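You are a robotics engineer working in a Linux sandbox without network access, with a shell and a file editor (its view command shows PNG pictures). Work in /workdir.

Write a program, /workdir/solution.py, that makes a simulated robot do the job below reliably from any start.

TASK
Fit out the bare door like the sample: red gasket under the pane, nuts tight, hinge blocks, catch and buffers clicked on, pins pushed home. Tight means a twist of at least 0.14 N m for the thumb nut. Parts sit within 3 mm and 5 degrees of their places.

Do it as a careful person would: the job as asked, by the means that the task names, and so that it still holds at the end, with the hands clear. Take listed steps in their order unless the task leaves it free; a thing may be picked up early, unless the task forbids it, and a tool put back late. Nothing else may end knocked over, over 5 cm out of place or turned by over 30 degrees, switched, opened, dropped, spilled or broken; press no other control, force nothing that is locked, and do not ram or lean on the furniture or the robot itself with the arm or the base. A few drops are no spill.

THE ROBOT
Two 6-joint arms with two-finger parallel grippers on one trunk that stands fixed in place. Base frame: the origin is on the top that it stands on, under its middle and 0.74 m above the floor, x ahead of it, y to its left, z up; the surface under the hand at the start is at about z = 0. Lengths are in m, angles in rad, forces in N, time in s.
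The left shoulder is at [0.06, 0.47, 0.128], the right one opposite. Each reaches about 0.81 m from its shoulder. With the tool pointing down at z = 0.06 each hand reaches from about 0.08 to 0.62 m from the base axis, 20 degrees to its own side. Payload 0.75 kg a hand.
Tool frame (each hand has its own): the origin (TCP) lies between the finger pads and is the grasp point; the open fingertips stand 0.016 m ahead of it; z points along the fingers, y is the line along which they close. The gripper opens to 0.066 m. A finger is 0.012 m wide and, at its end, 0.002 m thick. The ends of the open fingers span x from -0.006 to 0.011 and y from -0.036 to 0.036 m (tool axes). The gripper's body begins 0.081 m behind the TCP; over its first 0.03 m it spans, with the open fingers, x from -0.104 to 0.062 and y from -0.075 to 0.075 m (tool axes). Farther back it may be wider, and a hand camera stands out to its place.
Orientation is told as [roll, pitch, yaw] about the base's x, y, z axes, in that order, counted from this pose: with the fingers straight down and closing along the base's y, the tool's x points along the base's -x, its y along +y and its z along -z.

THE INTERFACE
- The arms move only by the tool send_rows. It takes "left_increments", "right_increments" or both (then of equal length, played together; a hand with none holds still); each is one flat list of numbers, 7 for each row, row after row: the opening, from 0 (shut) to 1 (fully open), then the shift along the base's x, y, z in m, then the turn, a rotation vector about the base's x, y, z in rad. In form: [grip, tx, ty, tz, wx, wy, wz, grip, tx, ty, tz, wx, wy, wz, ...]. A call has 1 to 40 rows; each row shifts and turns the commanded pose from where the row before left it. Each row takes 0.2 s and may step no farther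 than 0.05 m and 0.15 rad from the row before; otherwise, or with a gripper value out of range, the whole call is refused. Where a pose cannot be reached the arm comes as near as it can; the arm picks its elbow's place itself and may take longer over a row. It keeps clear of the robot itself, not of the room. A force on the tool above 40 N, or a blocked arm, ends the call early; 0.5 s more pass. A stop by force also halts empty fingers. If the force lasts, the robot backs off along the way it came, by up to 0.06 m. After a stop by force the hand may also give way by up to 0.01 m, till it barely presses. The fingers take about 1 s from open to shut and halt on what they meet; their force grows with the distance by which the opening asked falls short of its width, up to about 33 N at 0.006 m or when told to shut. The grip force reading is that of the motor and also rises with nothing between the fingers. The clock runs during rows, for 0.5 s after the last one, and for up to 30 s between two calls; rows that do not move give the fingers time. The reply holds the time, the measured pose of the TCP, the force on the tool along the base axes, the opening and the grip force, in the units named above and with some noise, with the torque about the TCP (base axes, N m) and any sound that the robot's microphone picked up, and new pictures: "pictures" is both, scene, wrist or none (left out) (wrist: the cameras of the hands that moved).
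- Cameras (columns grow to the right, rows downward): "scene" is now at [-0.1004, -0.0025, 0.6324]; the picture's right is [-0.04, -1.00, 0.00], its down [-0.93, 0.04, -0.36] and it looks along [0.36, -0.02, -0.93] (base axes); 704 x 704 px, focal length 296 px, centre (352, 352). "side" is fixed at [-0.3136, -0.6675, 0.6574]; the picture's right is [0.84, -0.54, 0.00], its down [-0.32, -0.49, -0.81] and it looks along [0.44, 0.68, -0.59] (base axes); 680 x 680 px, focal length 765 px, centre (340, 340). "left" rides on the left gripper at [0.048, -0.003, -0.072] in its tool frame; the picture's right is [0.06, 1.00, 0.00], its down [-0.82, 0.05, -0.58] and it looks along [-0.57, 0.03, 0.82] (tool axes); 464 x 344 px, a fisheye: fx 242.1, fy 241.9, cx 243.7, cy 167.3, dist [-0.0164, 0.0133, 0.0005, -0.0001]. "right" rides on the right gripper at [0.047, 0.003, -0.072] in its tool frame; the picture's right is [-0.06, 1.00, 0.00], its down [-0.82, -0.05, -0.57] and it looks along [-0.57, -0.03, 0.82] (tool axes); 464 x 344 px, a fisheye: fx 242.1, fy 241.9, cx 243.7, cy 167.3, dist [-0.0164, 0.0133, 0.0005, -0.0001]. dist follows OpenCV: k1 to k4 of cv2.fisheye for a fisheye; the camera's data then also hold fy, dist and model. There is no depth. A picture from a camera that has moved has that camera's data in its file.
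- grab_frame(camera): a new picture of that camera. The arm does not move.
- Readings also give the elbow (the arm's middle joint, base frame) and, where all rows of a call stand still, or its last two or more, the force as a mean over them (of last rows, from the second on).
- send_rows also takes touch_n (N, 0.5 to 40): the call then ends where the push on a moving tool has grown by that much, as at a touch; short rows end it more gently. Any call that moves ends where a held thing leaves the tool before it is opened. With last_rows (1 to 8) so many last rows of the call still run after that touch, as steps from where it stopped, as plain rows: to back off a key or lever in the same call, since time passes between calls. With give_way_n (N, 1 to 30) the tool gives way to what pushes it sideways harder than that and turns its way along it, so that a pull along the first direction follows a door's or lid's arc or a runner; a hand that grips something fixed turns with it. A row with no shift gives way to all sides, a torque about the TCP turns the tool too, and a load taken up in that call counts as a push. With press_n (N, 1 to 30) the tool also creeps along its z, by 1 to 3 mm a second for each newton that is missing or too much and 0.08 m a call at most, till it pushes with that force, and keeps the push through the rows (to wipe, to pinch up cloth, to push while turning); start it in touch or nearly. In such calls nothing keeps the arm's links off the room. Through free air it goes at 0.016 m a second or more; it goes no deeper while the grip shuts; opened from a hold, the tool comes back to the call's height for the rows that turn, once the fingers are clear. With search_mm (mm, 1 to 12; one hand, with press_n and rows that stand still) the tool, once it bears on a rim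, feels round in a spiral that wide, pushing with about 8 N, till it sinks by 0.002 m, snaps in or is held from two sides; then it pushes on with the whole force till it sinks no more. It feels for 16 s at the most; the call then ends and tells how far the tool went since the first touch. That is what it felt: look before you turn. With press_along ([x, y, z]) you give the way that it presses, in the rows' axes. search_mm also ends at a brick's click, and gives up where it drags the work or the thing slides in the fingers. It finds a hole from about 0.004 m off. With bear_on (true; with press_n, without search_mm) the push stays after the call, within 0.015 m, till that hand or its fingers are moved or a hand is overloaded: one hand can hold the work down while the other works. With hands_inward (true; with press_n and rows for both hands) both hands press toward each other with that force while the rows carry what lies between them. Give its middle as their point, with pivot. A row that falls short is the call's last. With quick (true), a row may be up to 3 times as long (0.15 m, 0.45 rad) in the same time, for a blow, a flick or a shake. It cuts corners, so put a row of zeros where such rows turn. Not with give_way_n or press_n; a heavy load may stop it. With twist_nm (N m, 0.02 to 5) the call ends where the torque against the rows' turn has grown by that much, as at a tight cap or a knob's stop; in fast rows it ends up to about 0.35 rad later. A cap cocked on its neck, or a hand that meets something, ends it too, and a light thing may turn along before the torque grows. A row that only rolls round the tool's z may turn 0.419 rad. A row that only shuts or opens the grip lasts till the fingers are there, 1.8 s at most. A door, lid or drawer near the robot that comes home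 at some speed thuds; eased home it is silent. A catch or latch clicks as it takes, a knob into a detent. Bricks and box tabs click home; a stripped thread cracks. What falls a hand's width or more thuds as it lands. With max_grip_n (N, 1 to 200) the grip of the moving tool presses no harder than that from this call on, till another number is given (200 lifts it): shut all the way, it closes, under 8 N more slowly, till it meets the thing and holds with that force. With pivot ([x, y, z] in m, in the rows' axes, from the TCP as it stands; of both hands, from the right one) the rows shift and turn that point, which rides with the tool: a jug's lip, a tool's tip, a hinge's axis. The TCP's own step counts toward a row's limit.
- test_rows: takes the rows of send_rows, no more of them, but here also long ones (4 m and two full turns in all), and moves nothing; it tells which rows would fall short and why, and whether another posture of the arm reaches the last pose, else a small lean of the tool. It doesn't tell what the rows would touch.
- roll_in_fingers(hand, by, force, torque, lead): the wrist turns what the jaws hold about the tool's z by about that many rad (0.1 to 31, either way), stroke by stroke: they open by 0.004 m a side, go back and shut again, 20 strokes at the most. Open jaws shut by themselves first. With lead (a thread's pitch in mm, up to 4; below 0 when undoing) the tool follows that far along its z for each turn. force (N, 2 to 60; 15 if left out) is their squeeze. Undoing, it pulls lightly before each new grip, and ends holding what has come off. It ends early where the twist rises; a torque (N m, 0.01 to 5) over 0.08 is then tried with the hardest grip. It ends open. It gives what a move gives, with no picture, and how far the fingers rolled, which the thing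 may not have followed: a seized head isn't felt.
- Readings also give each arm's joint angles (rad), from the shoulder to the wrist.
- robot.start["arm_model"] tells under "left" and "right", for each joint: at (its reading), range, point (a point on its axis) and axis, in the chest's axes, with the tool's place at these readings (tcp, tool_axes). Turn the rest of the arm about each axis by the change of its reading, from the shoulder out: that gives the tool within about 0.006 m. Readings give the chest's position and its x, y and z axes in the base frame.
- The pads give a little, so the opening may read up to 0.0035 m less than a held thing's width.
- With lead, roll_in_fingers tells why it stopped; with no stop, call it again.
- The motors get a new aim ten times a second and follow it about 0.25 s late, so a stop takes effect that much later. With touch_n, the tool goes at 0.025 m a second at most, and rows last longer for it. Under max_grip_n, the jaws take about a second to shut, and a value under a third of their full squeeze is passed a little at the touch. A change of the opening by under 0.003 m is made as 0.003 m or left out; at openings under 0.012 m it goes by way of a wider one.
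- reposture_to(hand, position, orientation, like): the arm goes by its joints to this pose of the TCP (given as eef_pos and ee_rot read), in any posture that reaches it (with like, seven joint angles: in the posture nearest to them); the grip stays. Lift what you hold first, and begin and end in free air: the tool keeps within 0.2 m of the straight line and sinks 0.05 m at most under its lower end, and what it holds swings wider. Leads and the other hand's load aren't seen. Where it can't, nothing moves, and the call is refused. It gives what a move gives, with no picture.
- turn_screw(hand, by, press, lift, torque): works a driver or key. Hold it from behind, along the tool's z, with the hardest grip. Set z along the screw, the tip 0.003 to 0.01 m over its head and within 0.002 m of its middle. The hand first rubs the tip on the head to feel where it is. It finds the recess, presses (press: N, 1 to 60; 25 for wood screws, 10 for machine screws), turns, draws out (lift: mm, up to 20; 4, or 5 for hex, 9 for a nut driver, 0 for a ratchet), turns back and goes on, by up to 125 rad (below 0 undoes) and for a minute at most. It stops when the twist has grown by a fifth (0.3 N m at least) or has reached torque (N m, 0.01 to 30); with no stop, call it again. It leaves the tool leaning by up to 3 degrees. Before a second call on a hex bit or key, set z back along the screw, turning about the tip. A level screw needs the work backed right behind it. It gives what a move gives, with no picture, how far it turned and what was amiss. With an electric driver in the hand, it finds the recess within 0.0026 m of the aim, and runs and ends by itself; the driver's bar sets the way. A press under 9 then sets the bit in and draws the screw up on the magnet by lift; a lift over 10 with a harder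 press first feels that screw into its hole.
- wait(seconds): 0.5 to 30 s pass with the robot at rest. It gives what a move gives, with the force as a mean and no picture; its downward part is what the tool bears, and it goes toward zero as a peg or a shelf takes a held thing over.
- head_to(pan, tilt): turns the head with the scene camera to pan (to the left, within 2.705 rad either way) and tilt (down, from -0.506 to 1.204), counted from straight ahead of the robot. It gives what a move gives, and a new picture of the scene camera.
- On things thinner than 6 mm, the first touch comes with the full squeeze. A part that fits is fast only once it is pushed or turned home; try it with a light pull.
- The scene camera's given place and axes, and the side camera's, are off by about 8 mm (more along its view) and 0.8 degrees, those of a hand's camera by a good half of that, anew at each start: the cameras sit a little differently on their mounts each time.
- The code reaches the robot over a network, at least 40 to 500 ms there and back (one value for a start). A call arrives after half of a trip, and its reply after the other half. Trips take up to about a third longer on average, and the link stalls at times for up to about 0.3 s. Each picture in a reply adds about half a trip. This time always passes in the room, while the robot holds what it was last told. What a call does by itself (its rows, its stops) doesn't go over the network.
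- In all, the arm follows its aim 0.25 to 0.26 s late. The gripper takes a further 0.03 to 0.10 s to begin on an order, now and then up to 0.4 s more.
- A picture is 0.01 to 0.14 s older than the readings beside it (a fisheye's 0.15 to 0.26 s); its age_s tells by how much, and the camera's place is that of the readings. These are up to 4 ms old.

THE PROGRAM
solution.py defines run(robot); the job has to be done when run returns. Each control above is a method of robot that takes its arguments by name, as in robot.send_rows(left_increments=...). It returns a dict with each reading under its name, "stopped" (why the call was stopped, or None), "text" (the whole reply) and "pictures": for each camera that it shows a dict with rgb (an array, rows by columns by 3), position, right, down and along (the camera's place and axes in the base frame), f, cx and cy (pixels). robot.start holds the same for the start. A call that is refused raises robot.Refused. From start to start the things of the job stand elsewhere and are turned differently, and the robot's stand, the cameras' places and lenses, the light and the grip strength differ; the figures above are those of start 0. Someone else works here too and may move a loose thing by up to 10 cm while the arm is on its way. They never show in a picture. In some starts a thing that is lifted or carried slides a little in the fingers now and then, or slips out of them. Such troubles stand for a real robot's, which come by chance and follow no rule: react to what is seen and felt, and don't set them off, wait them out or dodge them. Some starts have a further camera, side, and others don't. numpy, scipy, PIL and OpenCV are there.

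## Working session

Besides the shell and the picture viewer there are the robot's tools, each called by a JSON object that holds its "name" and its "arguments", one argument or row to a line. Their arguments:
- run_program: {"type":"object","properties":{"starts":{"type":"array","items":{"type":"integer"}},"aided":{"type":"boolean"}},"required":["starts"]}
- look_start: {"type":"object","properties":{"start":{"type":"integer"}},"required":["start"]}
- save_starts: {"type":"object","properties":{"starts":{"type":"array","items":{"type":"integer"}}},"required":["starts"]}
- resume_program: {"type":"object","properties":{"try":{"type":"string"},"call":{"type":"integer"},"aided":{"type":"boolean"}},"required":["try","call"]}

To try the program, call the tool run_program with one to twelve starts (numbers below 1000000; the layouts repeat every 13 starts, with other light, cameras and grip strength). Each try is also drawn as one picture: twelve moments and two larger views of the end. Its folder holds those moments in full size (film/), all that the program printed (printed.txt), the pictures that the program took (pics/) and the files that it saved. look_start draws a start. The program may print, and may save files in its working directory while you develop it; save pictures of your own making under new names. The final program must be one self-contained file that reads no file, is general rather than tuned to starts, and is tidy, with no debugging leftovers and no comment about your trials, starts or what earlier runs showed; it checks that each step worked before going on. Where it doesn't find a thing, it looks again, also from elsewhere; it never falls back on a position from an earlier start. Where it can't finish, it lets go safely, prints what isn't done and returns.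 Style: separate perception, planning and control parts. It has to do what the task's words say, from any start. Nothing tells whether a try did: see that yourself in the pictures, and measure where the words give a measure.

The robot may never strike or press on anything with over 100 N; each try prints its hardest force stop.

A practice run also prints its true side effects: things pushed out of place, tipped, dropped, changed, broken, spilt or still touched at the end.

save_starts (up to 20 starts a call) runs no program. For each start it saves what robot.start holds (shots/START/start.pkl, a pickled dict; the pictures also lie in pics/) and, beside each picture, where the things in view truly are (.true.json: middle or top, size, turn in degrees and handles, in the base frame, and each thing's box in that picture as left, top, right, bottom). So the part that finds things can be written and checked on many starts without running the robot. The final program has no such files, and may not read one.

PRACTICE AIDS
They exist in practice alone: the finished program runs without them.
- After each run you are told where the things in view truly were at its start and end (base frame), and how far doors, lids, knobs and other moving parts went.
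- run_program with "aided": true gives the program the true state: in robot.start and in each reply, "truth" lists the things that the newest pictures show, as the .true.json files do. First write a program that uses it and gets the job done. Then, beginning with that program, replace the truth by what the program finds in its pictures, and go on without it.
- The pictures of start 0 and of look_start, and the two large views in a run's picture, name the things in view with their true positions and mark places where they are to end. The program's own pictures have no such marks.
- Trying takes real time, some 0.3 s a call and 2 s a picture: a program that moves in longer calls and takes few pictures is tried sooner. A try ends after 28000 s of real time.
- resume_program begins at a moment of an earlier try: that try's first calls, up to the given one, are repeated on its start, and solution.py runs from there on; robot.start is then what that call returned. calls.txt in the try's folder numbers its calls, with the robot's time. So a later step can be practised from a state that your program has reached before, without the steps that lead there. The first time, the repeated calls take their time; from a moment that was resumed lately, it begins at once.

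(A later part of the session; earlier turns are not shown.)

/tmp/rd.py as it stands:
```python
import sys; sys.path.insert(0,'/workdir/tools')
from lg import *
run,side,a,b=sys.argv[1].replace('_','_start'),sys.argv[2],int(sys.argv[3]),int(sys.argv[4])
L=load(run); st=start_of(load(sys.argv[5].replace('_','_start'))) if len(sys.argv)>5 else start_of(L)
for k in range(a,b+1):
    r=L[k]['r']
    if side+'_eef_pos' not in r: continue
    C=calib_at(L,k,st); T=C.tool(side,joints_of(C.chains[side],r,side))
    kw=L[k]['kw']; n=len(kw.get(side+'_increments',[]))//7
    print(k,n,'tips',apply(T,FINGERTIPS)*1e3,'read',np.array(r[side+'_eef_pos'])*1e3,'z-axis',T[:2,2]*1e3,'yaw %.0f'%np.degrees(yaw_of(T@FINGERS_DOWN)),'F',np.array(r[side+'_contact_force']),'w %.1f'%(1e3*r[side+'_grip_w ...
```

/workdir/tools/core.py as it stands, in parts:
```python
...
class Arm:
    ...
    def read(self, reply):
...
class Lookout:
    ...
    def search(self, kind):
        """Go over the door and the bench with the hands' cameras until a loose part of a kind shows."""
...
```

```bash
cd /workdir && grep -n "TAKE\|PLACE" runs/030_start129/notes.txt | head -14; awk '/PLACE .* thumb nut/{c++} c==1' runs/030_start129/notes.txt | head -90 | cut -c1-220; cat exp/resume.py exp/r1.py exp/j3.py; cat /tmp/ed.py
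```

```text
25:[43 91s] TAKE left gasket [ 264.2  327.8   16.0]
41:[59 114s] PLACE left gasket at (0, 0) mm on the door
52:[68 130s] TAKE left pane [ 342.7  360.7   16.0]
62:[77 143s] PLACE left pane at (0, 0) mm on the door
73:[86 159s] TAKE left glazing bar [ 128.2  270.9    0.0]
83:[95 172s] PLACE left glazing bar at (0, 31) mm on the door
95:[105 188s] TAKE left glazing bar [  58.0  183.0    0.0]
105:[114 200s] PLACE left glazing bar at (0, -31) mm on the door
117:[125 222s] TAKE right thumb nut [  34.5 -187.0    0.0]
125:[134 235s] PLACE right thumb nut at (36, 31) mm on the door
170:[201 332s] TAKE left thumb nut [ 232.5    5.3   20.0]
174:[207 344s] TAKE right thumb nut [ 79.5 -99.0   0.0]
182:[216 360s] PLACE right thumb nut at (36, 31) mm on the door
237:[294 508s] TAKE right thumb nut [  24.5 -107.5    0.0]
[134 235s] PLACE right thumb nut at (36, 31) mm on the door
[136 241s]   door ok sur 1 share 0.97 14/14 85/90 70/70 [ 0.5  0.2 -0.1  0.5  1.2  1.1]
[136 241s]   held | sur 2 share 0.57 [ 0.2  0.1  0.2 -0.6  0.5  0.0] | sur 0 share 0.62 [ 1.7  0.1 -1.1 -0.4 -0.1 -0.0] w 18.0
[137 242s]   door ok sur 0 share 0.99 14/14 90/91 63/63 [ 0.0 -0.2 -0.2  0.1  0.1  0.1]
[137 242s]   held | sur 2 share 0.71 [ 0.3  0.1  0.2 -0.8  0.6 -0.0] | sur 1 share 0.76 [ 2.1  0.1 -1.3 -0.9 -0.0  0.0] w 18.0
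[139 242s]   stroke -2.85 2.85
[141 246s]   axis error [-0.6  1.0  0.0] sway [    0.7     0.2     1.0    -1.4     2.7 -2611.1]
[142 247s]   door ok sur 0 share 0.99 34/34 57/59 56/56 [ 0.0  0.1 -0.2 -0.7  0.1 -1.0]
[142 247s]   held | NONE  | NONE  w 18.0
[144 250s]     dip 7.0: 0.18 [-1.0  0.6  7.0] F [-1.0 -1.2  8.8]
[145 251s]     dip 7.0: 0.01 [-0.8  0.7  6.9] F [-4.0 -9.3 15.0]
[145 251s]   enter [ 0.0  0.0] at [-0.1 -1.1 13.5] tilt [ 0.1  7.9 -1.1] F [-4.0 -9.3 15.0]
[146 252s]   door ok sur 0 share 0.99 36/36 53/55 52/52 [-0.0  0.3 -0.3 -0.9 -0.3 -1.3]
[146 252s]   held | NONE  | NONE  w 18.0
[148 254s]     dip 7.0: 0.24 [ 0.4  0.6  6.7] F [-0.7 -0.1  7.3]
[149 256s]     dip 7.0: -0.00 [ 0.5  0.8  6.7] F [ 0.1 -2.3 15.2]
[149 256s]   enter [ 0.0  0.0] at [-1.0 -0.1 13.3] tilt [-4.6  7.0  0.2] F [ 0.1 -2.3 15.2]
[152 259s]     dip 7.0: 0.73 [-0.2 -0.4  8.8] F [ 0.1  1.1  1.8]
[153 260s]     dip 7.0: 1.04 [-0.9  0.5  1.5] F [-0.4 -1.1  3.9]
[154 261s]     dip 7.0: 0.01 [-0.8  0.4  1.4] F [-1.6 -6.5  9.1]
[154 261s]   FELT error -3.1
[159 267s]     dip 7.0: 0.38 [-1.3  0.1  5.2] F [-7.1 -1.7  8.4]
[160 268s]     dip 7.0: 0.03 [-1.2  0.1  5.1] F [-8.1 -5.1 12.8]
[160 268s]   enter [ 0.0  0.0] at [ 0.6 -1.0 11.7] tilt [ 5.2 21.1 -7.0] F [-8.1 -5.1 12.8]
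[162 270s]     dip 7.0: 0.18 [13.8 -1.8  5.1] F [ 0.8 -1.5  4.7]
[163 271s]     dip 7.0: 0.04 [13.5 -1.8  4.9] F [ 3.0 -6.1  9.2]
[163 271s]   enter [ 1.1  0.0] at [-5.7 11.8 11.5] tilt [-27.5 -45.1  11.9] F [ 3.0 -6.1  9.2]
[165 274s]     dip 7.0: 0.72 [-2.7 -0.6  4.8] F [-0.7 -1.9  3.7]
[166 275s]     dip 7.0: 0.50 [-3.1 -0.3  1.3] F [-2.7 -3.2  5.6]
[167 276s]     dip 7.0: 0.40 [-2.7 -0.3 -1.5] F [-4.8 -8.1 11.9]
[167 276s]   enter [-1.0  0.5] at [ 0.9 -1.5  5.1] tilt [-11.9 -39.0  -0.1] F [-4.8 -8.1 11.9]
[168 277s]    rests [-1.0 -1.0  6.5] lean [-41.9   8.2] roll -2.89 F [-3.1 -4.6 10.5] Tz -0.100 w 17.9
[169 286s]   > send_rows STOP:stopped in row 27 (right hand): the torque grew by the amount asked; the commanded pose is now the measured one stopped in row 27 (right hand): the torque grew by the amount asked; the comma
[169 286s]    stopped [  2.8  14.9   6.1] lean [-22.4   2.1] roll 2.18 F [ 0.4 -0.4  0.9] Tz -0.090 w 17.9
[186 302s]    felt [ 2  2  3  1  3 -1  1  7  5  7  8  8  6  5  6 10  4] twist 0.077 drag 0.070 w 17.9
[190 309s]   door ok sur 25 share 0.99 42/42 50/52 68/68 [ -0.9  -6.0   0.3  -4.2  -1.4 -20.7]
[193 312s]     centre [  0.3   1.8 -11.6   0.2  14.3   2.3]
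[194 314s]     centre [ 0.1 -0.5 -0.4 -0.0  9.4  0.0]
[195 315s] TROUBLE the fingers miss it
[197 319s]    rests [-1.3  0.0 72.1] lean [ 9.0 -5.0] roll -2.79 F [ 0.3  0.9 -2.0] Tz 0.000 w 14.1
[198 320s]   door ok sur 0 share 0.99 39/40 27/27 71/71 90/91 [-0.5 -0.7 -0.2  0.1 -0.2 -0.9]
[198 320s]   nut height NONE 
[199 321s]   door ok sur 0 share 0.98 41/41 35/35 70/73 85/86 [-0.0 -0.3 -0.0 -0.3  0.8 -0.9]
[199 321s]   nut height NONE 
[199 321s] TROUBLE it is not on its stud
[201 332s] TAKE left thumb nut [ 232.5    5.3   20.0]
[203 338s]   locate thumb nut steel NONE [ 0.0  0.0 -0.0  0.0  0.0  0.0]
[205 339s]   locate thumb nut green NONE [ 0.0  0.0  0.0  0.0  0.0  0.0]
[205 339s] TROUBLE the thumb nut is not where it was seen
[207 344s] TAKE right thumb nut [ 79.5 -99.0   0.0]
[209 352s]   locate thumb nut mat sur 0 share 1.00 9/9 2/2 4/4 9/9 8/8 8/8 8/8 [-0.2 -0.3  0.0  0.0  0.0 -0.0]
[210 352s]   grasp turn 0 lean 0.0 at 0 0 crowd 0.00 1
[211 354s]   locate thumb nut mat sur 0 share 1.00 9/9 1/1 1/1 9/9 8/8 8/8 8/8 [ 0.4  0.2  0.0  0.0  0.0  0.0]
[213 357s]     descend -0.4 F [ 0.5  0.8  1.8]
[214 358s]   pinch w 18.4
[214 358s]   gripped w 18.4 miss [ 1.2  1.7  1.2  6.8  5.9  2.0] F [-0.2 -1.3  2.9]
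[215 360s]   held | sur 0 share 0.96 [ 0.3  0.1 -0.1  0.1 -0.2 -0.0] | sur 0 share 0.96 [ 1.6  0.0 -1.8  0.0 -0.1 -0.0] w 18.4
def resumed(robot, run, call, done):
    """A Job as it stood after this call of an earlier try."""
    global SPY
    import glob
    L = []; f = open(f'/workdir/runs/{run}/log.pkl', 'rb')
    while True:
        try: L.append(pickle.load(f))
        except Exception: break
    files = sorted(glob.glob(f'/workdir/runs/{run}/pics/*.png'), key=lambda p: int(os.path.basename(p).split('_')[0]))
    by, cnt = {}, {}
    for p in files: by.setdefault(os.path.basename(p)[:-4].split('_')[1], []).append(p)
    scenes = []
    for e in L:
        for k, v in e['r']['pictures'].items():
            i = cnt.get(k, 0); cnt[k] = i + 1
            if e['n'] == 0 or (k == 'scene' and not scenes):
                v['rgb'] = cv2.imread(by[k][i])[..., ::-1]
                if e['n']: scenes.append(v)
    now = robot.start
    SPY = Spy(robot); SPY.start = L[0]['r']
    rig = Rig(SPY); SPY.rig = rig
    pre = L[call + 1]['pre']; c = rig.calibration
    last = next(e['r'] for e in L[call::-1] if 'left_eef_pos' in e['r'])
    notes = open(f'/workdir/runs/{run}/notes.txt').read()
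    kinds = {k.name: k for k in KINDS}
    for arm in rig.arms:
        arm.joints = None; arm.read(now if 'left_eef_pos' in now else last); arm.slack = pre['slack'][arm.side]
        arm.overhang = float(re.search(r'OVERHANG %s (\S+)' % arm.side, notes).group(1)) / 1e3
        arm.axis = arm.chain.pose(arm.joints + arm.slack + arm.SAG)[:3, 2]
        arm.opening = FULL_OPENING * next(e['kw'][arm.side + '_increments'][-7] for e in L[call::-1] if e['name'] == 'send_rows' and arm.side + '_increments' in e['kw'])
        if pre['held'][arm.side]:
            arm.grasp, arm.held = Grasp(kinds[pre['held'][arm.side][0]]), pre['held'][arm.side][1]
    c.state, c.covariance, c.window_open = pre['state'].copy(), pre['cov'].copy(), pre['window']
    rig.done = [SEATS[i] for i in done]
    first = next(e['pre'] for e in L if e.get('tag', '').startswith('take'))
    lookout = Lookout.__new__(Lookout); lookout.rig, lookout.calibration = rig, c
    lookout.bench = Bench(scenes[0], flat(*first['state'][38:40], 0, first['state'][40]), [arm.chain.foot for arm in rig.arms])
    job = Job.__new__(Job); job.rig, job.calibration, job.lookout = rig, c, lookout
    job.handler, job.wanted, job.misses = None, None, []
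    return job


def guarded(body):
    def run(robot):
        try:
            body(robot)
        except Exception:
            note(traceback.format_exc())
        note('END')
    return run
@guarded
def run(robot):
    job = resumed(robot, '026_start109', 208, (0, 1, 2, 3, 4))
    job.lookout.bench.parts = [Part(NUT, flat(0.036, -0.044), "mat")]
    Job.TRIES = 4
    Screwing.finish = lambda *a: None
    job.fit(SEATS[5])
real_run = run


def run(robot):
    global SPY
    SPY = Spy(robot)
    try:
        real_run(SPY)
        SPY.grab_frame(camera="scene")
    except Exception:
        note(traceback.format_exc())
    note('END')
import re
def sub(f, a, b, n=1):
    p=f if f[0]=='/' else '/workdir/src/'+f; s=open(p).read()
    assert s.count(a)==n, (f, a, s.count(a))
    open(p,'w').write(s.replace(a,b))
```

```bash
cd /workdir && cat > /tmp/first.py <<'EOF'
import glob,re,numpy as np
rows=[]
for f in sorted(glob.glob('/workdir/runs/0[23][068]_start*/notes.txt')):
    L=open(f).read().split('\n')
    for i,l in enumerate(L):
        if ' rests [' in l:
            a=np.array(re.search(r'\[([^\]]*)\] lean',l[l.index('rests'):]).group(1).split(),float)
            for m in L[i+1:i+4]:
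                if re.search(r' (turned|stopped) \[',m):
                    k=re.search(r' (turned|stopped) \[([^\]]*)\]',m)
                    b=np.array(k.group(2).split(),float)
                    rows.append((np.hypot(*b[:2]),f.split('/')[3],l.split(']')[0],k.group(1),a,b)); break
rows.sort(key=lambda r:-r[0])
print(len(rows))
for r in rows[:16]: print('%.1f'%r[0],*r[1:])
print(np.percentile([r[0] for r in rows],[50,75,90,95]))
EOF
./py /tmp/first.py; grep -n "TROUBLE\|STOP" runs/030_start130/notes.txt runs/030_start134/notes.txt | grep -v "torque grew" | cut -c1-330
```

```text
142
15.2 030_start129 [168 277s stopped [-1.  -1.   6.5] [ 2.8 14.9  6.1]
7.7 028_start114 [473 756s turned [ 3.1 -0.8  5.9] [6.9 3.4 3.9]
7.4 028_start114 [149 248s turned [-2.3  0.5 10.7] [0.6 7.4 7.9]
7.4 030_start128 [170 280s turned [ 0.8 -1.1  9. ] [-7.4  0.4  7.8]
5.9 026_start101 [481 950s stopped [ 1.4 -1.8 14.3] [ 0.1 -5.9 14.7]
5.8 030_start124 [156 286s turned [-0.7  1.3 10.2] [-5.2  2.6  8.6]
5.1 028_start113 [152 267s turned [-2.   2.   6.3] [-4.5  2.4  4.6]
4.8 028_start115 [161 273s turned [-1.6  2.7  5.9] [-4.1  2.4  5.3]
4.0 030_start127 [337 510s turned [ 1.6 -0.3  5.5] [3.8 1.4 4.5]
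3.9 026_start104 [152 266s turned [-2.7  2.   8.5] [-3.9  0.   7.6]
3.6 026_start103 [506 882s turned [3.5 0.6 5.8] [2.6 2.5 4.7]
3.4 028_start121 [344 556s turned [-2.1  0.9  5.3] [-3.3 -0.8  4.4]
3.2 026_start110 [324 520s turned [2.4 0.7 7.1] [2.5 2.  6.3]
3.0 028_start123 [305 476s turned [-1.6  0.1  4.7] [-2.5 -1.6  3.8]
2.9 030_start124 [347 605s turned [-1.   1.1  8.9] [-2.7  1.1  8. ]
2.8 028_start115 [398 697s turned [ 2.  -0.7  7.6] [ 2.8 -0.1  6.3]
[0.80622577 1.49914895 2.90410687 4.7157345 ]
runs/030_start130/notes.txt:468:[627 1055s] TROUBLE the right hand falls short
runs/030_start130/notes.txt:470:[630 1056s] TROUBLE the right hand falls short
runs/030_start130/notes.txt:472:[633 1057s] TROUBLE the right hand falls short
runs/030_start130/notes.txt:474:[636 1058s] TROUBLE the right hand falls short
runs/030_start130/notes.txt:476:[639 1058s] TROUBLE the right hand falls short
runs/030_start134/notes.txt:365:[515 966s] TROUBLE the right hand falls short
runs/030_start134/notes.txt:369:[519 969s] TROUBLE the right hand falls short
runs/030_start134/notes.txt:447:[613 1177s]   > send_rows STOP:stopped in row 24 (left hand): the held thing left the tool; the commanded pose is now the measured one stopped in row 24 (left hand): the held thing left the tool; the commanded pose is now the measured one
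```

```bash
cd /workdir && sed -n 440,490p runs/030_start130/notes.txt | cut -c1-300; echo ------; sed -n 350,395p runs/030_start134/notes.txt | cut -c1-300
```

```text
[584 1015s]     dip 4.0: 0.90 [ 0.1 -0.7 -1.6] F [-0.6 -0.4  1.2]
[584 1015s]   enter [ 0.0  0.0] at [-0.6 -0.1  2.2] tilt [ 1.7 -1.6  7.1] F [-0.6 -0.4  1.2]
[585 1017s]   > send_rows  heard: snap
[585 1017s]   press 15 z 37.4 F [-1.0 -2.8 13.4]
[586 1019s]   relaxed [-1.4  0.4 -0.1] F [ 0.5 -0.1  1.5]
[588 1022s]   door ok sur 1 share 0.96 69/69 30/40 124/124 39/39 [-0.8  1.1  0.1 -1.4 -0.3  3.2]
[588 1022s] TAKE right catch [ 140.5 -371.1    0.0]
[592 1026s]   locate catch mat sur 0 share 1.00 51/51 20/20 101/101 20/20 [ 0.0 -0.1  0.0  0.0  0.0 13.7]
[603 1026s]   grasp turn 180 lean 0.6 at 0 0 crowd 0.00 1
[604 1029s]   locate catch mat sur 0 share 0.91 43/41 28/43 47/51 25/25 20/20 [ 0.0  0.2  0.0  0.0  0.0 -9.0]
[606 1032s]     descend -3.1 F [-0.7 -0.3  1.6]
[607 1034s]     descend 1.3 F [ 1.4  0.7 -2.4]
[608 1035s]     descend -1.4 F [ 0.2  1.0  1.2]
[609 1036s]   pinch w 34.8
[609 1036s]   gripped w 34.8 miss [ 0.6  0.9  1.5 -0.6  7.0 -5.0] F [ 0.1 -0.5  0.9]
[611 1038s]   held | sur 1 share 0.96 [ 0.2  0.4 -0.9  7.6 -3.8 -8.1] | sur 0 share 0.97 [ 0.1  0.7 -1.9 20.8 -2.3 -7.8] w 34.8
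[613 1038s] PLACE right catch at (0, 0) mm on the door
[616 1045s]   door ok sur 4 share 0.80 39/47 39/47 94/124 35/40 [-0.6 -0.6  0.1 -1.0  4.5 -3.9]
[616 1045s]   held | sur 1 share 0.97 [ 0.0 -0.0  0.0  2.1  1.2  3.6] | sur 0 share 0.97 [ 0.0  0.5 -1.4 38.3 -0.7  2.7] w 34.8
[617 1046s]   door ok sur 3 share 0.81 28/37 29/38 96/124 41/41 [-0.2 -0.2  0.2 -0.1  2.6  1.8]
[617 1046s]   held | sur 0 share 0.98 [-0.0  0.0 -0.0  1.0  2.3  2.8] | sur 0 share 1.00 [-0.0  0.4 -1.2 24.7  2.1  2.3] w 34.8
[618 1048s]   lower [-1.7 -1.2 20.6] F [ 0.1 -4.4  0.6]
[619 1049s]   lower [  0.3   0.0  13.7] F [-0.7  1.2  2.0]
[620 1050s]   lower [ 0.2  0.9  8.2] F [-0.2  0.0  1.6]
[621 1051s]   lower [-0.1  0.4  6.6] F [ 1.0  1.4  2.0]
[622 1052s]   lower [ 0.4 -0.1  2.7] F [ 0.1 -0.4  1.7]
[623 1053s]   lower [ 0.5 -0.3 -0.4] F [ 0.2 -1.8  1.6]
[627 1055s]   > send_rows  right hand out of reach, approached as far as the arm can: row 1 (row 1: the arm would meet the robot's body; short by 0.019 m and 0.035 rad)
[627 1055s] TROUBLE the right hand falls short
[630 1056s]   > send_rows  right hand out of reach, approached as far as the arm can: row 1 (row 1: the arm would meet the robot's body; short by 0.013 m and 0.0 rad)
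[630 1056s] TROUBLE the right hand falls short
[633 1057s]   > send_rows  right hand out of reach, approached as far as the arm can: row 1 (row 1: the arm would meet the robot's body; short by 0.013 m and 0.0 rad)
[633 1057s] TROUBLE the right hand falls short
[636 1058s]   > send_rows  right hand out of reach, approached as far as the arm can: row 1 (row 1: the arm would meet the robot's body; short by 0.014 m and 0.0 rad)
[636 1058s] TROUBLE the right hand falls short
[639 1058s]   > send_rows  right hand out of reach, approached as far as the arm can: row 1 (row 1: the arm would meet the robot's body; short by 0.013 m and 0.0 rad)
[639 1058s] TROUBLE the right hand falls short
[648 1075s]   locate catch green sur 0 share 1.00 76/76 20/20 76/76 20/20 [-0.2 -0.1  0.0  0.0  0.0  0.5]
[648 1075s] TAKE right catch [200.7 -39.7  12.0]
[650 1078s]   locate catch green sur 2 share 0.76 9/51 43/45 50/51 18/20 25/25 [ 0.6  0.7  0.0  0.0  0.0 -5.3]
[651 1078s]   grasp turn 180 lean 0.0 at 0 0 crowd 0.00 1
[652 1080s]   locate catch green sur 0 share 0.83 24/51 22/25 20/20 51/51 20/20 22/25 [-0.8 -0.2  0.0  0.0  0.0 -0.8]
[654 1082s]     descend 0.7 F [ 0.0 -0.9  2.4]
[655 1084s]   pinch w 34.8
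[655 1084s]   gripped w 34.8 miss [-0.4 -0.2 -0.3 -2.8  5.6 -4.5] F [-0.4 -0.7  3.5]
[656 1085s]   held | sur 1 share 0.58 [-0.0 -0.9 -0.2  0.4  0.3 -8.8] | sur 0 share 0.58 [-0.1 -1.3 -0.9 -6.3  0.4 -8.5] w 34.8
[657 1085s] PLACE right catch at (0, -57) mm on the door
[659 1087s]   door ok sur 0 share 0.97 26/27 27/27 51/57 124/124 [-0.0 -0.0 -0.1  0.1 -0.4  0.5]
[659 1087s]   held | sur 1 share 0.31 [ 0.0  0.1 -0.1 -0.8 -1.8 -3.0] | sur 1 share 0.31 [-0.0  0.3 -0.2 -5.2 -2.0 -3.3] w 34.8
[660 1089s]   door ok sur 2 share 0.91 14/14 15/15 38/56 124/124 [-0.2 -0.4 -0.1 -0.3  0.1  0.1]
[660 1089s]   held | sur 1 share 0.32 [ 0.0  0.2 -0.1 -0.9 -2.1 -3.5] | sur 1 share 0.32 [-0.0  0.3 -0.2 -5.8 -2.1 -3.5] w 34.8
------
[502 942s]   nut height sur 1 share 0.31 0/9 0/2 1/1 7/7 6/8 0/10 0/8 [ 0.0  0.1 -0.6 -0.5  0.2 -0.0]
[503 944s]   door ok sur 0 share 0.99 31/32 76/76 72/72 [-0.2  0.1  0.0 -0.2 -0.7  1.6]
[503 944s]   nut height sur 1 share 0.28 0/9 0/1 7/7 5/8 0/10 0/8 [ 0.0  0.1 -0.8 -0.4  0.2 -0.0]
[503 944s]   SEATED turns 6.31 twists [ 183.3  203.3]
[504 948s] TAKE right thumb nut [  13.1 -107.0    0.0]
[506 956s]   locate thumb nut mat sur 0 share 1.00 9/9 6/6 4/4 9/9 8/8 8/8 8/8 [ 0.2 -0.3  0.0  0.0  0.0 -0.0]
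[507 956s]   grasp turn 0 lean 0.0 at 0 0 crowd 0.00 1
[508 958s]   locate thumb nut mat sur 0 share 1.00 9/9 1/1 2/2 9/9 8/8 8/8 8/8 [ 0.8 -0.3  0.0  0.0  0.0  0.0]
[510 961s]     descend -0.6 F [-1.5 -0.1  2.4]
[511 962s]   pinch w 18.3
[511 962s]   gripped w 18.3 miss [-0.5 -0.5  0.9 -1.7 -2.9  1.6] F [-0.2 -0.2  4.9]
[512 964s]   > send_rows  right hand out of reach, approached as far as the arm can: row 4 (row 4: the arm would meet the robot's body; short by 0.01 m and 0.0 rad)
[512 964s]   held | sur 0 share 1.05 [ 0.4  0.1 -0.1  0.1 -0.1  0.0] | sur 0 share 1.00 [ 1.6 -0.0 -1.8  0.1 -0.1  0.0] w 18.3
[513 964s] PLACE right thumb nut at (0, 0) mm on the door
[515 966s]   > send_rows  right hand out of reach, approached as far as the arm can: row 1 (row 1: the arm would meet the robot's body; short by 0.012 m and 0.052 rad)
[515 966s] TROUBLE the right hand falls short
[516 967s]   held | sur 0 share 0.48 [-0.0  0.1 -0.0 -0.6 -0.2 -0.0] | sur 1 share 0.50 [ 1.6  0.1 -2.3 -0.4 -0.1 -0.0] w 18.3
[517 967s] PLACE right thumb nut at (0, 0) mm on the door
[519 969s]   > send_rows  right hand out of reach, approached as far as the arm can: row 1 (row 1: the arm would meet the robot's body; short by 0.012 m and 0.052 rad)
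[519 969s] TROUBLE the right hand falls short
[520 971s]   held | sur 0 share 0.48 [-0.0  0.1 -0.0 -0.6 -0.2 -0.0] | sur 0 share 0.50 [ 1.4  0.1 -2.1 -0.4 -0.1 -0.0] w 18.3
[523 973s]     dip 3.8: -0.11 [  0.1   0.3  86.6] F [ 0.0  0.9 -2.1]
[524 974s]     dip 3.8: -0.00 [-0.1  0.6 86.6] F [ 0.1  2.0 -1.8]
[526 977s] TAKE right thumb nut [  14.0 -108.7   -0.0]
[530 980s]   > send_rows  right hand out of reach, approached as far as the arm can: row 1 (row 1: the arm would meet the robot's body; short by 0.004 m and 0.087 rad)
[530 980s]   locate thumb nut mat sur 0 share 1.00 8/8 8/8 7/7 8/8 8/8 8/8 [ 0.1 -0.4  0.0  0.0  0.0 -0.0]
[531 980s]   grasp turn 330 lean 0.0 at 0 0 crowd 0.00 1
[532 984s]   locate thumb nut mat sur 0 share 1.00 7/7 6/6 8/8 8/8 8/8 8/8 [-0.3 -0.1  0.0  0.0  0.0 -0.0]
[534 987s]     descend 0.6 F [ 0.5  0.2  2.0]
[535 989s]   pinch w 18.9
[535 989s]   gripped w 18.9 miss [ 0.0  0.3 -0.0 -9.3 -2.5 -3.9] F [ 1.2 -0.9  3.6]
[536 991s]   held | sur 0 share 1.00 [ 0.3  0.2 -0.2  0.0 -0.1 -0.0] | sur 0 share 1.00 [ 1.5  0.1 -1.9  0.0 -0.1 -0.0] w 18.9
[537 991s] PLACE right thumb nut at (0, 0) mm on the door
[539 995s]   door ok sur 1 share 0.99 58/58 52/52 22/23 23/23 [ 0.5 -0.5 -0.5  0.6 -0.9  1.2]
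[539 995s]   held | sur 1 share 1.00 [-0.1 -0.0 -0.1  0.1 -0.7  0.0] | sur 1 share 1.05 [ 1.3 -0.1 -2.6  0.5 -0.2  0.0] w 18.9
[540 997s]   door ok sur 1 share 1.01 44/44 38/37 23/23 20/20 [-0.3 -0.3  0.2  0.2  0.7  0.4]
[540 997s]   held | sur 0 share 1.00 [ 0.0 -0.1  0.0  0.4 -0.1 -0.0] | sur 0 share 1.00 [ 0.8 -0.1 -1.1  0.6 -0.1 -0.0] w 18.9
[541 999s]   lower [-0.7  0.3 18.8] F [ 0.3 -0.7  0.8]
[542 1000s]   lower [-1.1 -0.2 11.0] F [ 0.5 -1.8  0.5]
[543 1002s]   lower [ 0.1 -0.1  5.8] F [ 1.0  0.9  2.3]
[544 1003s]   lower [-0.2 -0.2 -0.2] F [-0.2  1.6  6.5]
[547 1011s] TAKE left thumb nut [ 153.2   54.4   12.0]
[549 1017s]   locate thumb nut green sur 0 share 1.00 6/6 8/8 8/8 10/10 8/8 7/7 [ 0.6 -0.4  0.0  0.0  0.0 -0.0]
[550 1017s]   grasp turn 0 lean 0.0 at 0 0 crowd 0.00 1
[551 1022s]   locate thumb nut green sur 0 share 1.00 7/7 2/2 9/9 8/8 8/8 10/10 [-0.7 -0.2  0.0  0.0  0.0 -0.0]
[553 1025s]     descend -0.3 F [ 0.3 -0.2  2.6]
```

```bash
cd /workdir && ./py /tmp/rd.py 030_130 right 620 642; ./py /tmp/rd.py 030_134 right 508 530; cat tools/lg.py
```

```text
620 3 tips [202.8 -39.7  30.4] read [188.9 -33.2  41.6] z-axis [507.1 -71.5] yaw 173 F [-0.2  0.0  1.6] w 34.8 None
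621 3 tips [202.4 -39.4  28.8] read [188.5 -32.9  40.0] z-axis [505.1 -68.3] yaw 173 F [ 1.0  1.4  2.0] w 34.8 None
622 3 tips [201.8 -39.8  24.8] read [187.9 -33.4  36.1] z-axis [502.3 -65.0] yaw 173 F [ 0.1 -0.4  1.7] w 34.8 None
623 2 tips [201.7 -39.8  21.8] read [187.7 -33.4  33.0] z-axis [502.1 -67.1] yaw 173 F [ 0.2 -1.8  1.6] w 34.8 None
624 1 tips [202.8 -39.1  22.2] read [188.7 -32.7  33.4] z-axis [506.0 -64.7] yaw 173 F [ 0.5  0.7  1.3] w 45.8 None
627 5 tips [202.8 -39.3  22.2] read [188.7 -32.9  33.4] z-axis [506.9 -64.8] yaw 173 F [-0.2 -1.3  2.0] w 45.8 None
630 6 tips [202.8 -39.4  22.1] read [188.7 -33.0  33.3] z-axis [507.6 -65.9] yaw 173 F [ 0.2 -2.3  0.6] w 45.8 None
633 6 tips [202.8 -39.4  22.0] read [188.7 -33.0  33.2] z-axis [507.6 -65.9] yaw 173 F [ 0.1 -1.9  1.7] w 45.8 None
636 6 tips [202.8 -39.4  21.9] read [188.7 -33.0  33.1] z-axis [507.6 -65.9] yaw 173 F [-0.6 -0.8  1.4] w 45.8 None
639 6 tips [202.8 -39.5  21.9] read [188.7 -33.1  33.1] z-axis [506.6 -66.3] yaw 173 F [ 0.1 -1.5  0.7] w 45.8 None
508 5 tips [  14.7 -111.4   29.3] read [  13.8 -113.1   41.8] z-axis [-3.2  1.6] yaw 135 F [-0.7  1.4  3.1] w 33.9 None
509 3 tips [  16.0 -111.9   11.5] read [  15.1 -113.8   23.9] z-axis [-3.0  1.7] yaw 135 F [-0.6  1.2  2.6] w 33.9 None
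510 3 tips [  16.0 -110.9    4.7] read [  15.1 -112.9   17.0] z-axis [-4.3  3.1] yaw 135 F [-1.5 -0.1  2.4] w 33.9 None
511 1 tips [  16.1 -110.9    4.4] read [  15.2 -112.8   16.7] z-axis [-2.9  1.7] yaw 135 F [-0.2 -0.2  4.9] w 18.3 None
512 6 tips [  16.1 -111.8   62.4] read [  15.2 -113.3   75.0] z-axis [-0.7  4.7] yaw 135 F [-1.1 -0.2 -3.0] w 18.3 None
515 17 tips [  16.3 -111.4   62.9] read [  15.4 -112.9   75.5] z-axis [-2.1  6.1] yaw 135 F [-0.5  0.0 -3.4] w 18.3 None
516 4 tips [  16.7 -110.6   90.6] read [  15.9 -112.2  103.3] z-axis [-5.9 25.8] yaw 135 F [-0.7  0.0 -3.5] w 18.3 None
519 17 tips [  16.8 -110.3   91.1] read [  16.0 -111.9  103.8] z-axis [-6.0 27.2] yaw 135 F [-0.8 -1.0 -1.4] w 18.3 None
520 3 tips [  16.9 -110.1   91.5] read [  16.1 -111.7  104.2] z-axis [-6.8 29.3] yaw 135 F [-0.8  0.8 -1.7] w 18.3 None
523 3 tips [  17.0 -109.8   91.9] read [  16.2 -111.4  104.6] z-axis [-5.5 30.8] yaw 135 F [ 0.0  0.9 -2.1] w 18.3 None
524 3 tips [  16.8 -109.5   91.9] read [  16.0 -111.1  104.6] z-axis [-7.6 31.4] yaw 135 F [ 0.1  2.0 -1.8] w 18.3 None
525 1 tips [  17.3 -109.3   92.1] read [  16.4 -110.9  104.8] z-axis [-4.8 31.5] yaw 135 F [-0.9 -0.5 -1.5] w 28.3 None
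526 4 tips [  17.5 -109.1  104.9] read [  16.7 -111.1  117.5] z-axis [-8.5 63.3] yaw 135 F [-0.1  0.2  2.6] w 28.3 None
530 16 tips [  18.0 -109.2  103.0] read [  17.2 -111.1  115.6] z-axis [-8.2 58.3] yaw 134 F [-0.1 -0.2  1.1] w 66.0 None
import sys,pickle,glob,os; sys.path.insert(0,'/workdir/tools')
from core import *
np.set_printoptions(precision=1,suppress=True,linewidth=220,floatmode='fixed',sign=' ')
def load(run):
    L=[]; f=open(f'/workdir/runs/{run}/log.pkl','rb')
    while True:
        try: L.append(pickle.load(f))
        except (EOFError,pickle.UnpicklingError): break
    files=sorted(glob.glob(f'/workdir/runs/{run}/pics/*.png'),key=lambda p:int(os.path.basename(p).split('_')[0]))
    by={}
    for p in files: by.setdefault(os.path.basename(p)[:-4].split('_')[1],[]).append(p)
    cnt={}
    for e in L:
        for k,v in e['r']['pictures'].items():
            i=cnt.get(k,0); cnt[k]=i+1
            v['file']=by[k][i] if i<len(by.get(k,[])) else None
    return L
def pic(e,cam):
    v=dict(e['r']['pictures'][cam]); v['rgb']=cv2.imread(v['file'])[...,::-1]; return v
def start_of(L):
    r=dict(L[0]['r']); r['pictures']={k:pic(L[0],k) for k in r['pictures']}; return r
def joints_of(ch,r,h): return ch.solve(read_pose(r,h),np.array(r[h+'_joint angles'])[Chain.MOVING])
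def calib_at(L,i,st=None):
    """calibration as it was before call i+1 (after learning from picture i)"""
    C=Calibration(st or start_of(L)); p=L[min(i+1,len(L)-1)]['pre']; C.state=p['state'].copy(); C.covariance=p['cov'].copy(); C.window_open=p['window']; return C
```

```bash
cd /workdir && awk -F'[][ ]' '$2>=612 && $2<=720' runs/030_start132/notes.txt | cut -c1-240 | head -120
```

```text
[612 1418s]   grasp turn 300 lean 0.0 at 0 0 crowd 0.00 1
[613 1422s]   locate buffer mat sur 0 share 1.00 8/8 8/8 8/8 28/28 12/12 5/5 13/13 26/26 [ 0.2  0.1  0.0  0.0  0.0  0.0]
[615 1425s]     descend -0.5 F [ 1.1  0.0  1.6]
[616 1427s]   pinch w 12.1
[616 1427s]   gripped w 12.1 miss [ 0.5  0.9  0.6  5.8  2.3 -1.8] F [-1.0  0.6  4.1]
[617 1429s]   held | sur 0 share 0.97 [ 0.3 -0.1 -0.2 -0.8 -0.6  0.0] | sur 0 share 1.00 [ 1.0 -0.2 -1.9 -0.7 16.4  0.0] w 12.1
[618 1429s] PLACE right buffer at (104, 0) mm on the door
[620 1435s]   door ok sur 1 share 0.90 69/69 39/43 15/28 31/31 [-0.3  0.0  0.1 -0.8 -1.0 -2.2]
[620 1435s]   held | sur 0 share 0.94 [ 0.0 -0.0  0.0  0.4 -0.1 -0.0] | sur 0 share 0.94 [  0.4  -0.1  -0.5   0.5 -11.0  -0.0] w 12.1
[621 1438s]   > send_rows STOP:stopped in row 5 (right hand): the held thing left the tool; the commanded pose is now the measured one stopped in row 5 (right hand): the held thing left the tool; the commanded pose is now the measured one
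[621 1438s] TROUBLE the right hand was stopped: stopped in row 5 (right hand): the held thing left the tool; the commanded pose is now the measured one
[622 1440s]   held | NONE  | NONE  w 0.0
[622 1440s] TROUBLE the buffer has left the hand
[622 1440s] TAKE right buffer [210.6 -84.3   0.0]
[624 1443s]   locate buffer mat sur 4 share 0.85 28/28 0/8 0/8 8/8 28/28 8/8 8/8 8/8 [ 1.6 -6.8  0.0  0.0  0.0 -0.0]
[625 1443s]   grasp turn 270 lean 0.0 at 0 0 crowd 0.76 1
[626 1449s]   locate buffer mat NONE [ 0.0  0.0  0.0  0.0  0.0 -0.0]
[628 1452s]   locate buffer mat sur 0 share 0.51 7/8 8/8 28/28 4/8 6/8 0/8 0/8 0/28 [ 0.1  1.8  0.0  0.0  0.0 -0.0]
[629 1452s]   grasp turn 270 lean 0.0 at 0 0 crowd 0.88 1
[630 1455s]   locate buffer mat NONE [ 0.0  0.0  0.0  0.0  0.0 -0.0]
[632 1458s]   locate buffer mat sur 0 share 0.54 8/8 8/8 28/28 4/8 6/8 0/8 0/8 2/28 [ 0.4 -0.2  0.0  0.0  0.0  0.0]
[633 1458s]   grasp turn 270 lean 0.0 at 0 0 crowd 0.87 1
[634 1461s]   locate buffer mat NONE [ 0.0  0.0  0.0  0.0  0.0  0.0]
[636 1468s]   locate buffer steel sur 0 share 0.88 24/28 8/8 8/8 28/28 8/8 6/8 2/8 8/8 [-0.1 -0.4  0.0  0.0  0.0  0.0]
[638 1468s]   grasp turn 150 lean 0.0 at 0 0 crowd 0.07 1
[639 1478s]   locate buffer steel sur 0 share 0.37 2/8 22/28 4/8 1/8 11/28 0/8 0/10 0/10 [-1.1  0.9  0.0  0.0  0.0 -0.0]
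[639 1478s] TROUBLE the buffer cannot be made out
[642 1485s] TAKE right buffer [ 171.1 -396.8    0.0]
[666 1507s]   locate buffer mat sur 0 share 1.00 28/28 8/8 8/8 28/28 8/8 8/8 8/8 8/8 [ 0.3  0.2  0.0  0.0  0.0 -0.0]
[701 1507s]   grasp turn 0 lean 0.3 at 0 0 crowd 0.00 1
[702 1530s]   locate buffer mat sur 0 share 1.00 8/8 28/28 28/28 8/8 8/8 8/8 8/8 8/8 [-0.2  0.3  0.0  0.0  0.0 -0.0]
[704 1534s]     descend -0.2 F [ 0.7  0.7  2.2]
[705 1536s]   pinch w 12.5
[705 1536s]   gripped w 12.5 miss [ 0.2  0.6  0.4 -9.5 -4.7 -0.5] F [-0.6  1.2  1.2]
[707 1539s]   held | sur 0 share 1.06 [ 0.4 -0.2 -0.3  0.5  0.9  0.0] | sur 1 share 1.06 [ 0.7 -0.4 -4.3  0.4 54.5 -0.0] w 12.5
[709 1539s] PLACE right buffer at (0, 0) mm on the door
[712 1549s]   door ok sur 1 share 1.02 50/50 50/50 17/18 113/108 [-0.1  0.2 -0.5 -0.8  0.6 -2.9]
[712 1549s]   held | sur 0 share 1.06 [ 0.2 -0.0  0.0 -0.2  0.4 -0.0] | sur 1 share 1.06 [ 0.4 -0.1 -3.0  0.1 51.2 -0.0] w 12.5
[713 1552s]   door ok sur 1 share 1.01 44/44 43/43 19/19 99/97 [-0.0  0.2 -0.2  1.4 -0.2 -0.4]
[713 1552s]   held | sur 0 share 1.06 [ 0.0 -0.0 -0.0  0.0  0.1  0.0] | sur 1 share 1.06 [ 0.2 -0.1 -3.1  0.3 47.3 -0.0] w 12.5
[714 1554s]   lower [-0.6 -0.5 18.6] F [-0.2 -0.6  1.9]
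[715 1555s]   lower [  0.8   0.9  11.3] F [ 0.1 -0.5  1.3]
[716 1557s]   lower [ 0.1 -0.6  5.1] F [ 0.1  1.0  1.3]
[717 1559s]   lower [-0.9 -0.3 -1.4] F [-1.8 -5.4  3.5]
[720 1563s] TAKE right buffer [ 179.7    9.5   12.0]
```

```bash
cd /workdir && awk -F'[][ ]' '$2>=728 && $2<=790' runs/030_start132/notes.txt | cut -c1-200 | head -70; grep -h "dip " runs/030_*/notes.txt | sed 's/.*F \[//; s/\]//' | awk '{print int($3/3)*3}' | sort -n | uniq -c
```

```text
[728 1574s]     descend -0.0 F [ 0.0  1.0  2.6]
[729 1576s]   pinch w 12.5
[729 1576s]   gripped w 12.5 miss [ 0.8  0.1  1.1 -2.7  2.1 -0.3] F [ 0.1 -1.9  2.3]
[730 1578s]   held | sur 0 share 0.94 [ 0.1 -0.2 -0.3 -1.2 -7.3  0.0] | sur 0 share 0.92 [  0.8  -0.2  -1.4  -1.0 -20.1  -0.0] w 12.5
[731 1578s] PLACE right buffer at (104, 0) mm on the door
[733 1584s]   door ok sur 0 share 0.89 43/43 25/39 45/45 [ 0.1  0.1  0.1  1.4 -0.2 -1.4]
[733 1584s]   held | sur 0 share 0.50 [-0.1  0.1 -0.1 -0.9 -0.4 -0.0] | sur 1 share 0.43 [ -2.2   0.1   0.3  -0.8 103.4  -0.0] w 12.5
[734 1586s]   door ok sur 0 share 0.81 0/2 25/40 47/47 [ 0.0  0.1  0.1 -0.3  0.3 -1.3]
[734 1586s]   held | NONE  | sur 3 share 0.47 [ -3.8   0.1   1.0  -0.1 209.2   0.0] w 12.5
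[735 1588s]   > send_rows  heard: snap
[738 1593s]     dip 4.9: -0.02 [-0.9  5.1 12.1] F [-4.1  4.3 27.3]
[739 1594s]     dip 4.9: 0.69 [-0.2  3.2  8.7] F [-4.3  6.7 25.5]
[740 1596s]     dip 4.9: 0.99 [ 0.6  0.2  3.9] F [-4.2  6.5 27.4]
[741 1598s]     dip 4.9: 0.02 [ 0.6 -0.0  3.8] F [-5.1  4.6 33.6]
[741 1598s]   enter [ 0.0  0.0] at [ 0.2  0.6  9.3] tilt [19.1 21.6 -0.6] F [-5.1  4.6 33.6]
[742 1600s]   door ok sur 0 share 0.80 8/9 20/36 41/41 [-0.2  0.1 -0.0 -0.4 -0.2 -1.2]
[742 1600s]   held | sur 2 share 0.44 [ 0.3 -0.0  0.2  0.3  2.1 -0.0] | sur 5 share 0.44 [ -4.5   0.1   4.7   0.4 217.4  -0.0] w 12.5
[746 1607s]     dip 4.6: 0.06 [ 2.0 -6.7  3.5] F [ -1.3 -15.0  27.1]
[747 1609s]   > send_rows STOP:stopped in row 5 (right hand): the force on the tool passed its limit at 43 N (the readings are from after the stop); the commanded pose is now the measured one stopped 
[747 1609s] TROUBLE the right hand was stopped: stopped in row 5 (right hand): the force on the tool passed its limit at 43 N (the readings are from after the stop); the commanded pose is now the meas
[748 1611s]   held | sur 16 share 0.74 [ 0.9 -0.1  0.5 -1.3  3.4  0.0] | sur 2 share 0.97 [-1.0 -0.1  4.2  1.0 55.2 -0.0] w 12.5
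[749 1611s] PLACE right buffer at (104, 0) mm on the door
[751 1615s]   door ok sur 0 share 0.89 41/41 25/39 44/44 [-0.0  0.1 -0.0  1.0  0.5  0.6]
[751 1615s]   held | sur 14 share 0.51 [ 0.8  0.1  0.5 -1.2  3.3  0.0] | sur 1 share 0.74 [-1.0 -0.1  4.0  0.9 56.2 -0.0] w 12.5
[752 1617s]   door ok sur 0 share 0.80 2/4 23/39 45/45 [ 0.1  0.0 -0.2 -0.1 -0.2 -0.8]
[752 1617s]   held | NONE  | sur 3 share 0.49 [ -3.0   0.0   5.2   1.1 147.8  -0.0] w 12.5
[754 1621s]     dip 4.7: 0.51 [ 0.2  0.1  3.5] F [-1.6 -1.0  4.7]
[755 1622s]     dip 4.7: 0.11 [ 0.2  0.2  3.0] F [-2.9 -5.0 13.9]
[755 1622s]   enter [ 0.0  0.0] at [-0.1  0.3  8.5] tilt [-7.2 -3.7 -0.7] F [-2.9 -5.0 13.9]
[756 1624s]   door ok sur 0 share 0.81 2/3 24/40 46/46 [-0.2 -0.3  0.0 -0.1  0.6  0.4]
[756 1624s]   held | NONE  | sur 3 share 0.44 [ -2.9  -0.1   5.5  -0.6 123.1   0.0] w 12.5
[759 1629s]     dip 4.8: 0.64 [-0.3 -0.0  3.4] F [-1.8 -3.3  6.4]
[760 1631s]     dip 4.8: 0.09 [-0.3  0.0  3.0] F [-2.7 -4.6 12.1]
[760 1631s]   enter [ 0.0  0.0] at [-0.1 -0.2  8.5] tilt [-1.3 -9.2 -2.0] F [-2.7 -4.6 12.1]
[763 1635s]     dip 4.7: 1.49 [-1.7 -2.7  6.4] F [-0.5 -3.3  0.6]
[764 1637s]     dip 4.7: 0.02 [-1.8 -1.8  6.3] F [-2.9 -8.5 10.7]
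[764 1637s]   FELT error 1.8
[767 1642s]     dip 4.8: 0.55 [ 0.7  1.3  3.0] F [-1.6 -3.2  3.5]
[768 1644s]     dip 4.8: 0.33 [-0.5  0.8  1.4] F [-2.2 -3.6  7.5]
[768 1644s]   enter [ 0.0  0.0] at [-0.9 -0.2  6.9] tilt [ 1.8 -3.6  2.1] F [-2.2 -3.6  7.5]
[770 1647s]     dip 4.8: 1.01 [ 0.4 -0.1  2.9] F [-0.5 -0.9  2.0]
[771 1649s]     dip 4.8: 0.26 [-0.1  0.1  1.7] F [-2.0 -5.4  8.2]
[771 1649s]   enter [ 1.1  0.0] at [ 1.0 -0.0  7.2] tilt [ 6.6 -1.9  2.2] F [-2.0 -5.4  8.2]
[773 1652s]     dip 4.8: 0.59 [ 0.9  0.2  3.0] F [-1.3 -3.5  4.4]
[774 1654s]     dip 4.8: 0.06 [ 0.9  0.4  2.7] F [-2.7 -8.7 15.1]
[774 1654s]   enter [-1.0  0.5] at [-1.2  1.4  8.2] tilt [-7.4 -3.2 -5.1] F [-2.7 -8.7 15.1]
[776 1657s]     dip 4.8: 1.16 [ 0.1 -0.9  2.6] F [ 0.1 -0.7  2.6]
[777 1659s]     dip 4.8: 0.27 [ 0.7 -0.3  1.3] F [-1.2 -3.6  9.6]
[777 1659s]   enter [ 0.7 -0.8] at [ 1.2 -0.2  6.8] tilt [  4.6 -10.4   2.0] F [-1.2 -3.6  9.6]
[778 1660s]   door ok sur 0 share 0.75 4/12 23/39 44/44 [ 0.3  0.2 -0.2 -0.3 -0.3 -1.9]
[778 1660s]   held | NONE  | sur 2 share 0.63 [-0.4 -0.1  4.2  1.0 98.0 -0.0] w 12.5
[780 1664s]     dip 4.8: 0.91 [-0.7 -1.3  1.7] F [-0.5 -2.2  3.9]
[781 1666s]     dip 4.8: 0.11 [-0.8 -0.8  1.1] F [-3.7 -8.1 13.0]
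[781 1666s]   enter [-0.3  1.1] at [ 0.2  0.1  6.6] tilt [  0.4 -10.0   7.6] F [-3.7 -8.1 13.0]
[783 1669s]     dip 4.8: 0.87 [ 1.0  0.7  2.0] F [-1.7 -1.2  2.4]
[784 1670s]     dip 4.8: 0.11 [ 1.0  0.5  1.4] F [-1.6 -4.4 10.4]
[784 1670s]   enter [-0.2 -1.1] at [-0.4 -0.0  6.9] tilt [ -2.3 -10.2  -1.5] F [-1.6 -4.4 10.4]
[786 1674s]     dip 4.7: 0.57 [ 0.2  0.9  2.8] F [-0.1 -2.0  4.1]
[787 1675s]     dip 4.7: 0.09 [ 0.2  0.9  2.4] F [-2.1 -6.3 13.1]
[787 1675s]   enter [ 0.6  0.9] at [-0.2  1.4  7.9] tilt [-4.7 -6.7  1.6] F [-2.1 -6.3 13.1]
[789 1679s]     dip 4.7: 0.67 [ 0.6  0.2  3.2] F [-0.2  0.7  2.7]
[790 1681s]     dip 4.7: 0.40 [ 0.2 -0.7  1.3] F [-0.5 -2.4  8.5]
    295 0
    171 3
    120 6
     89 9
     62 12
     24 15
      5 18
      3 21
      7 24
      5 27
      7 30
      3 33
```

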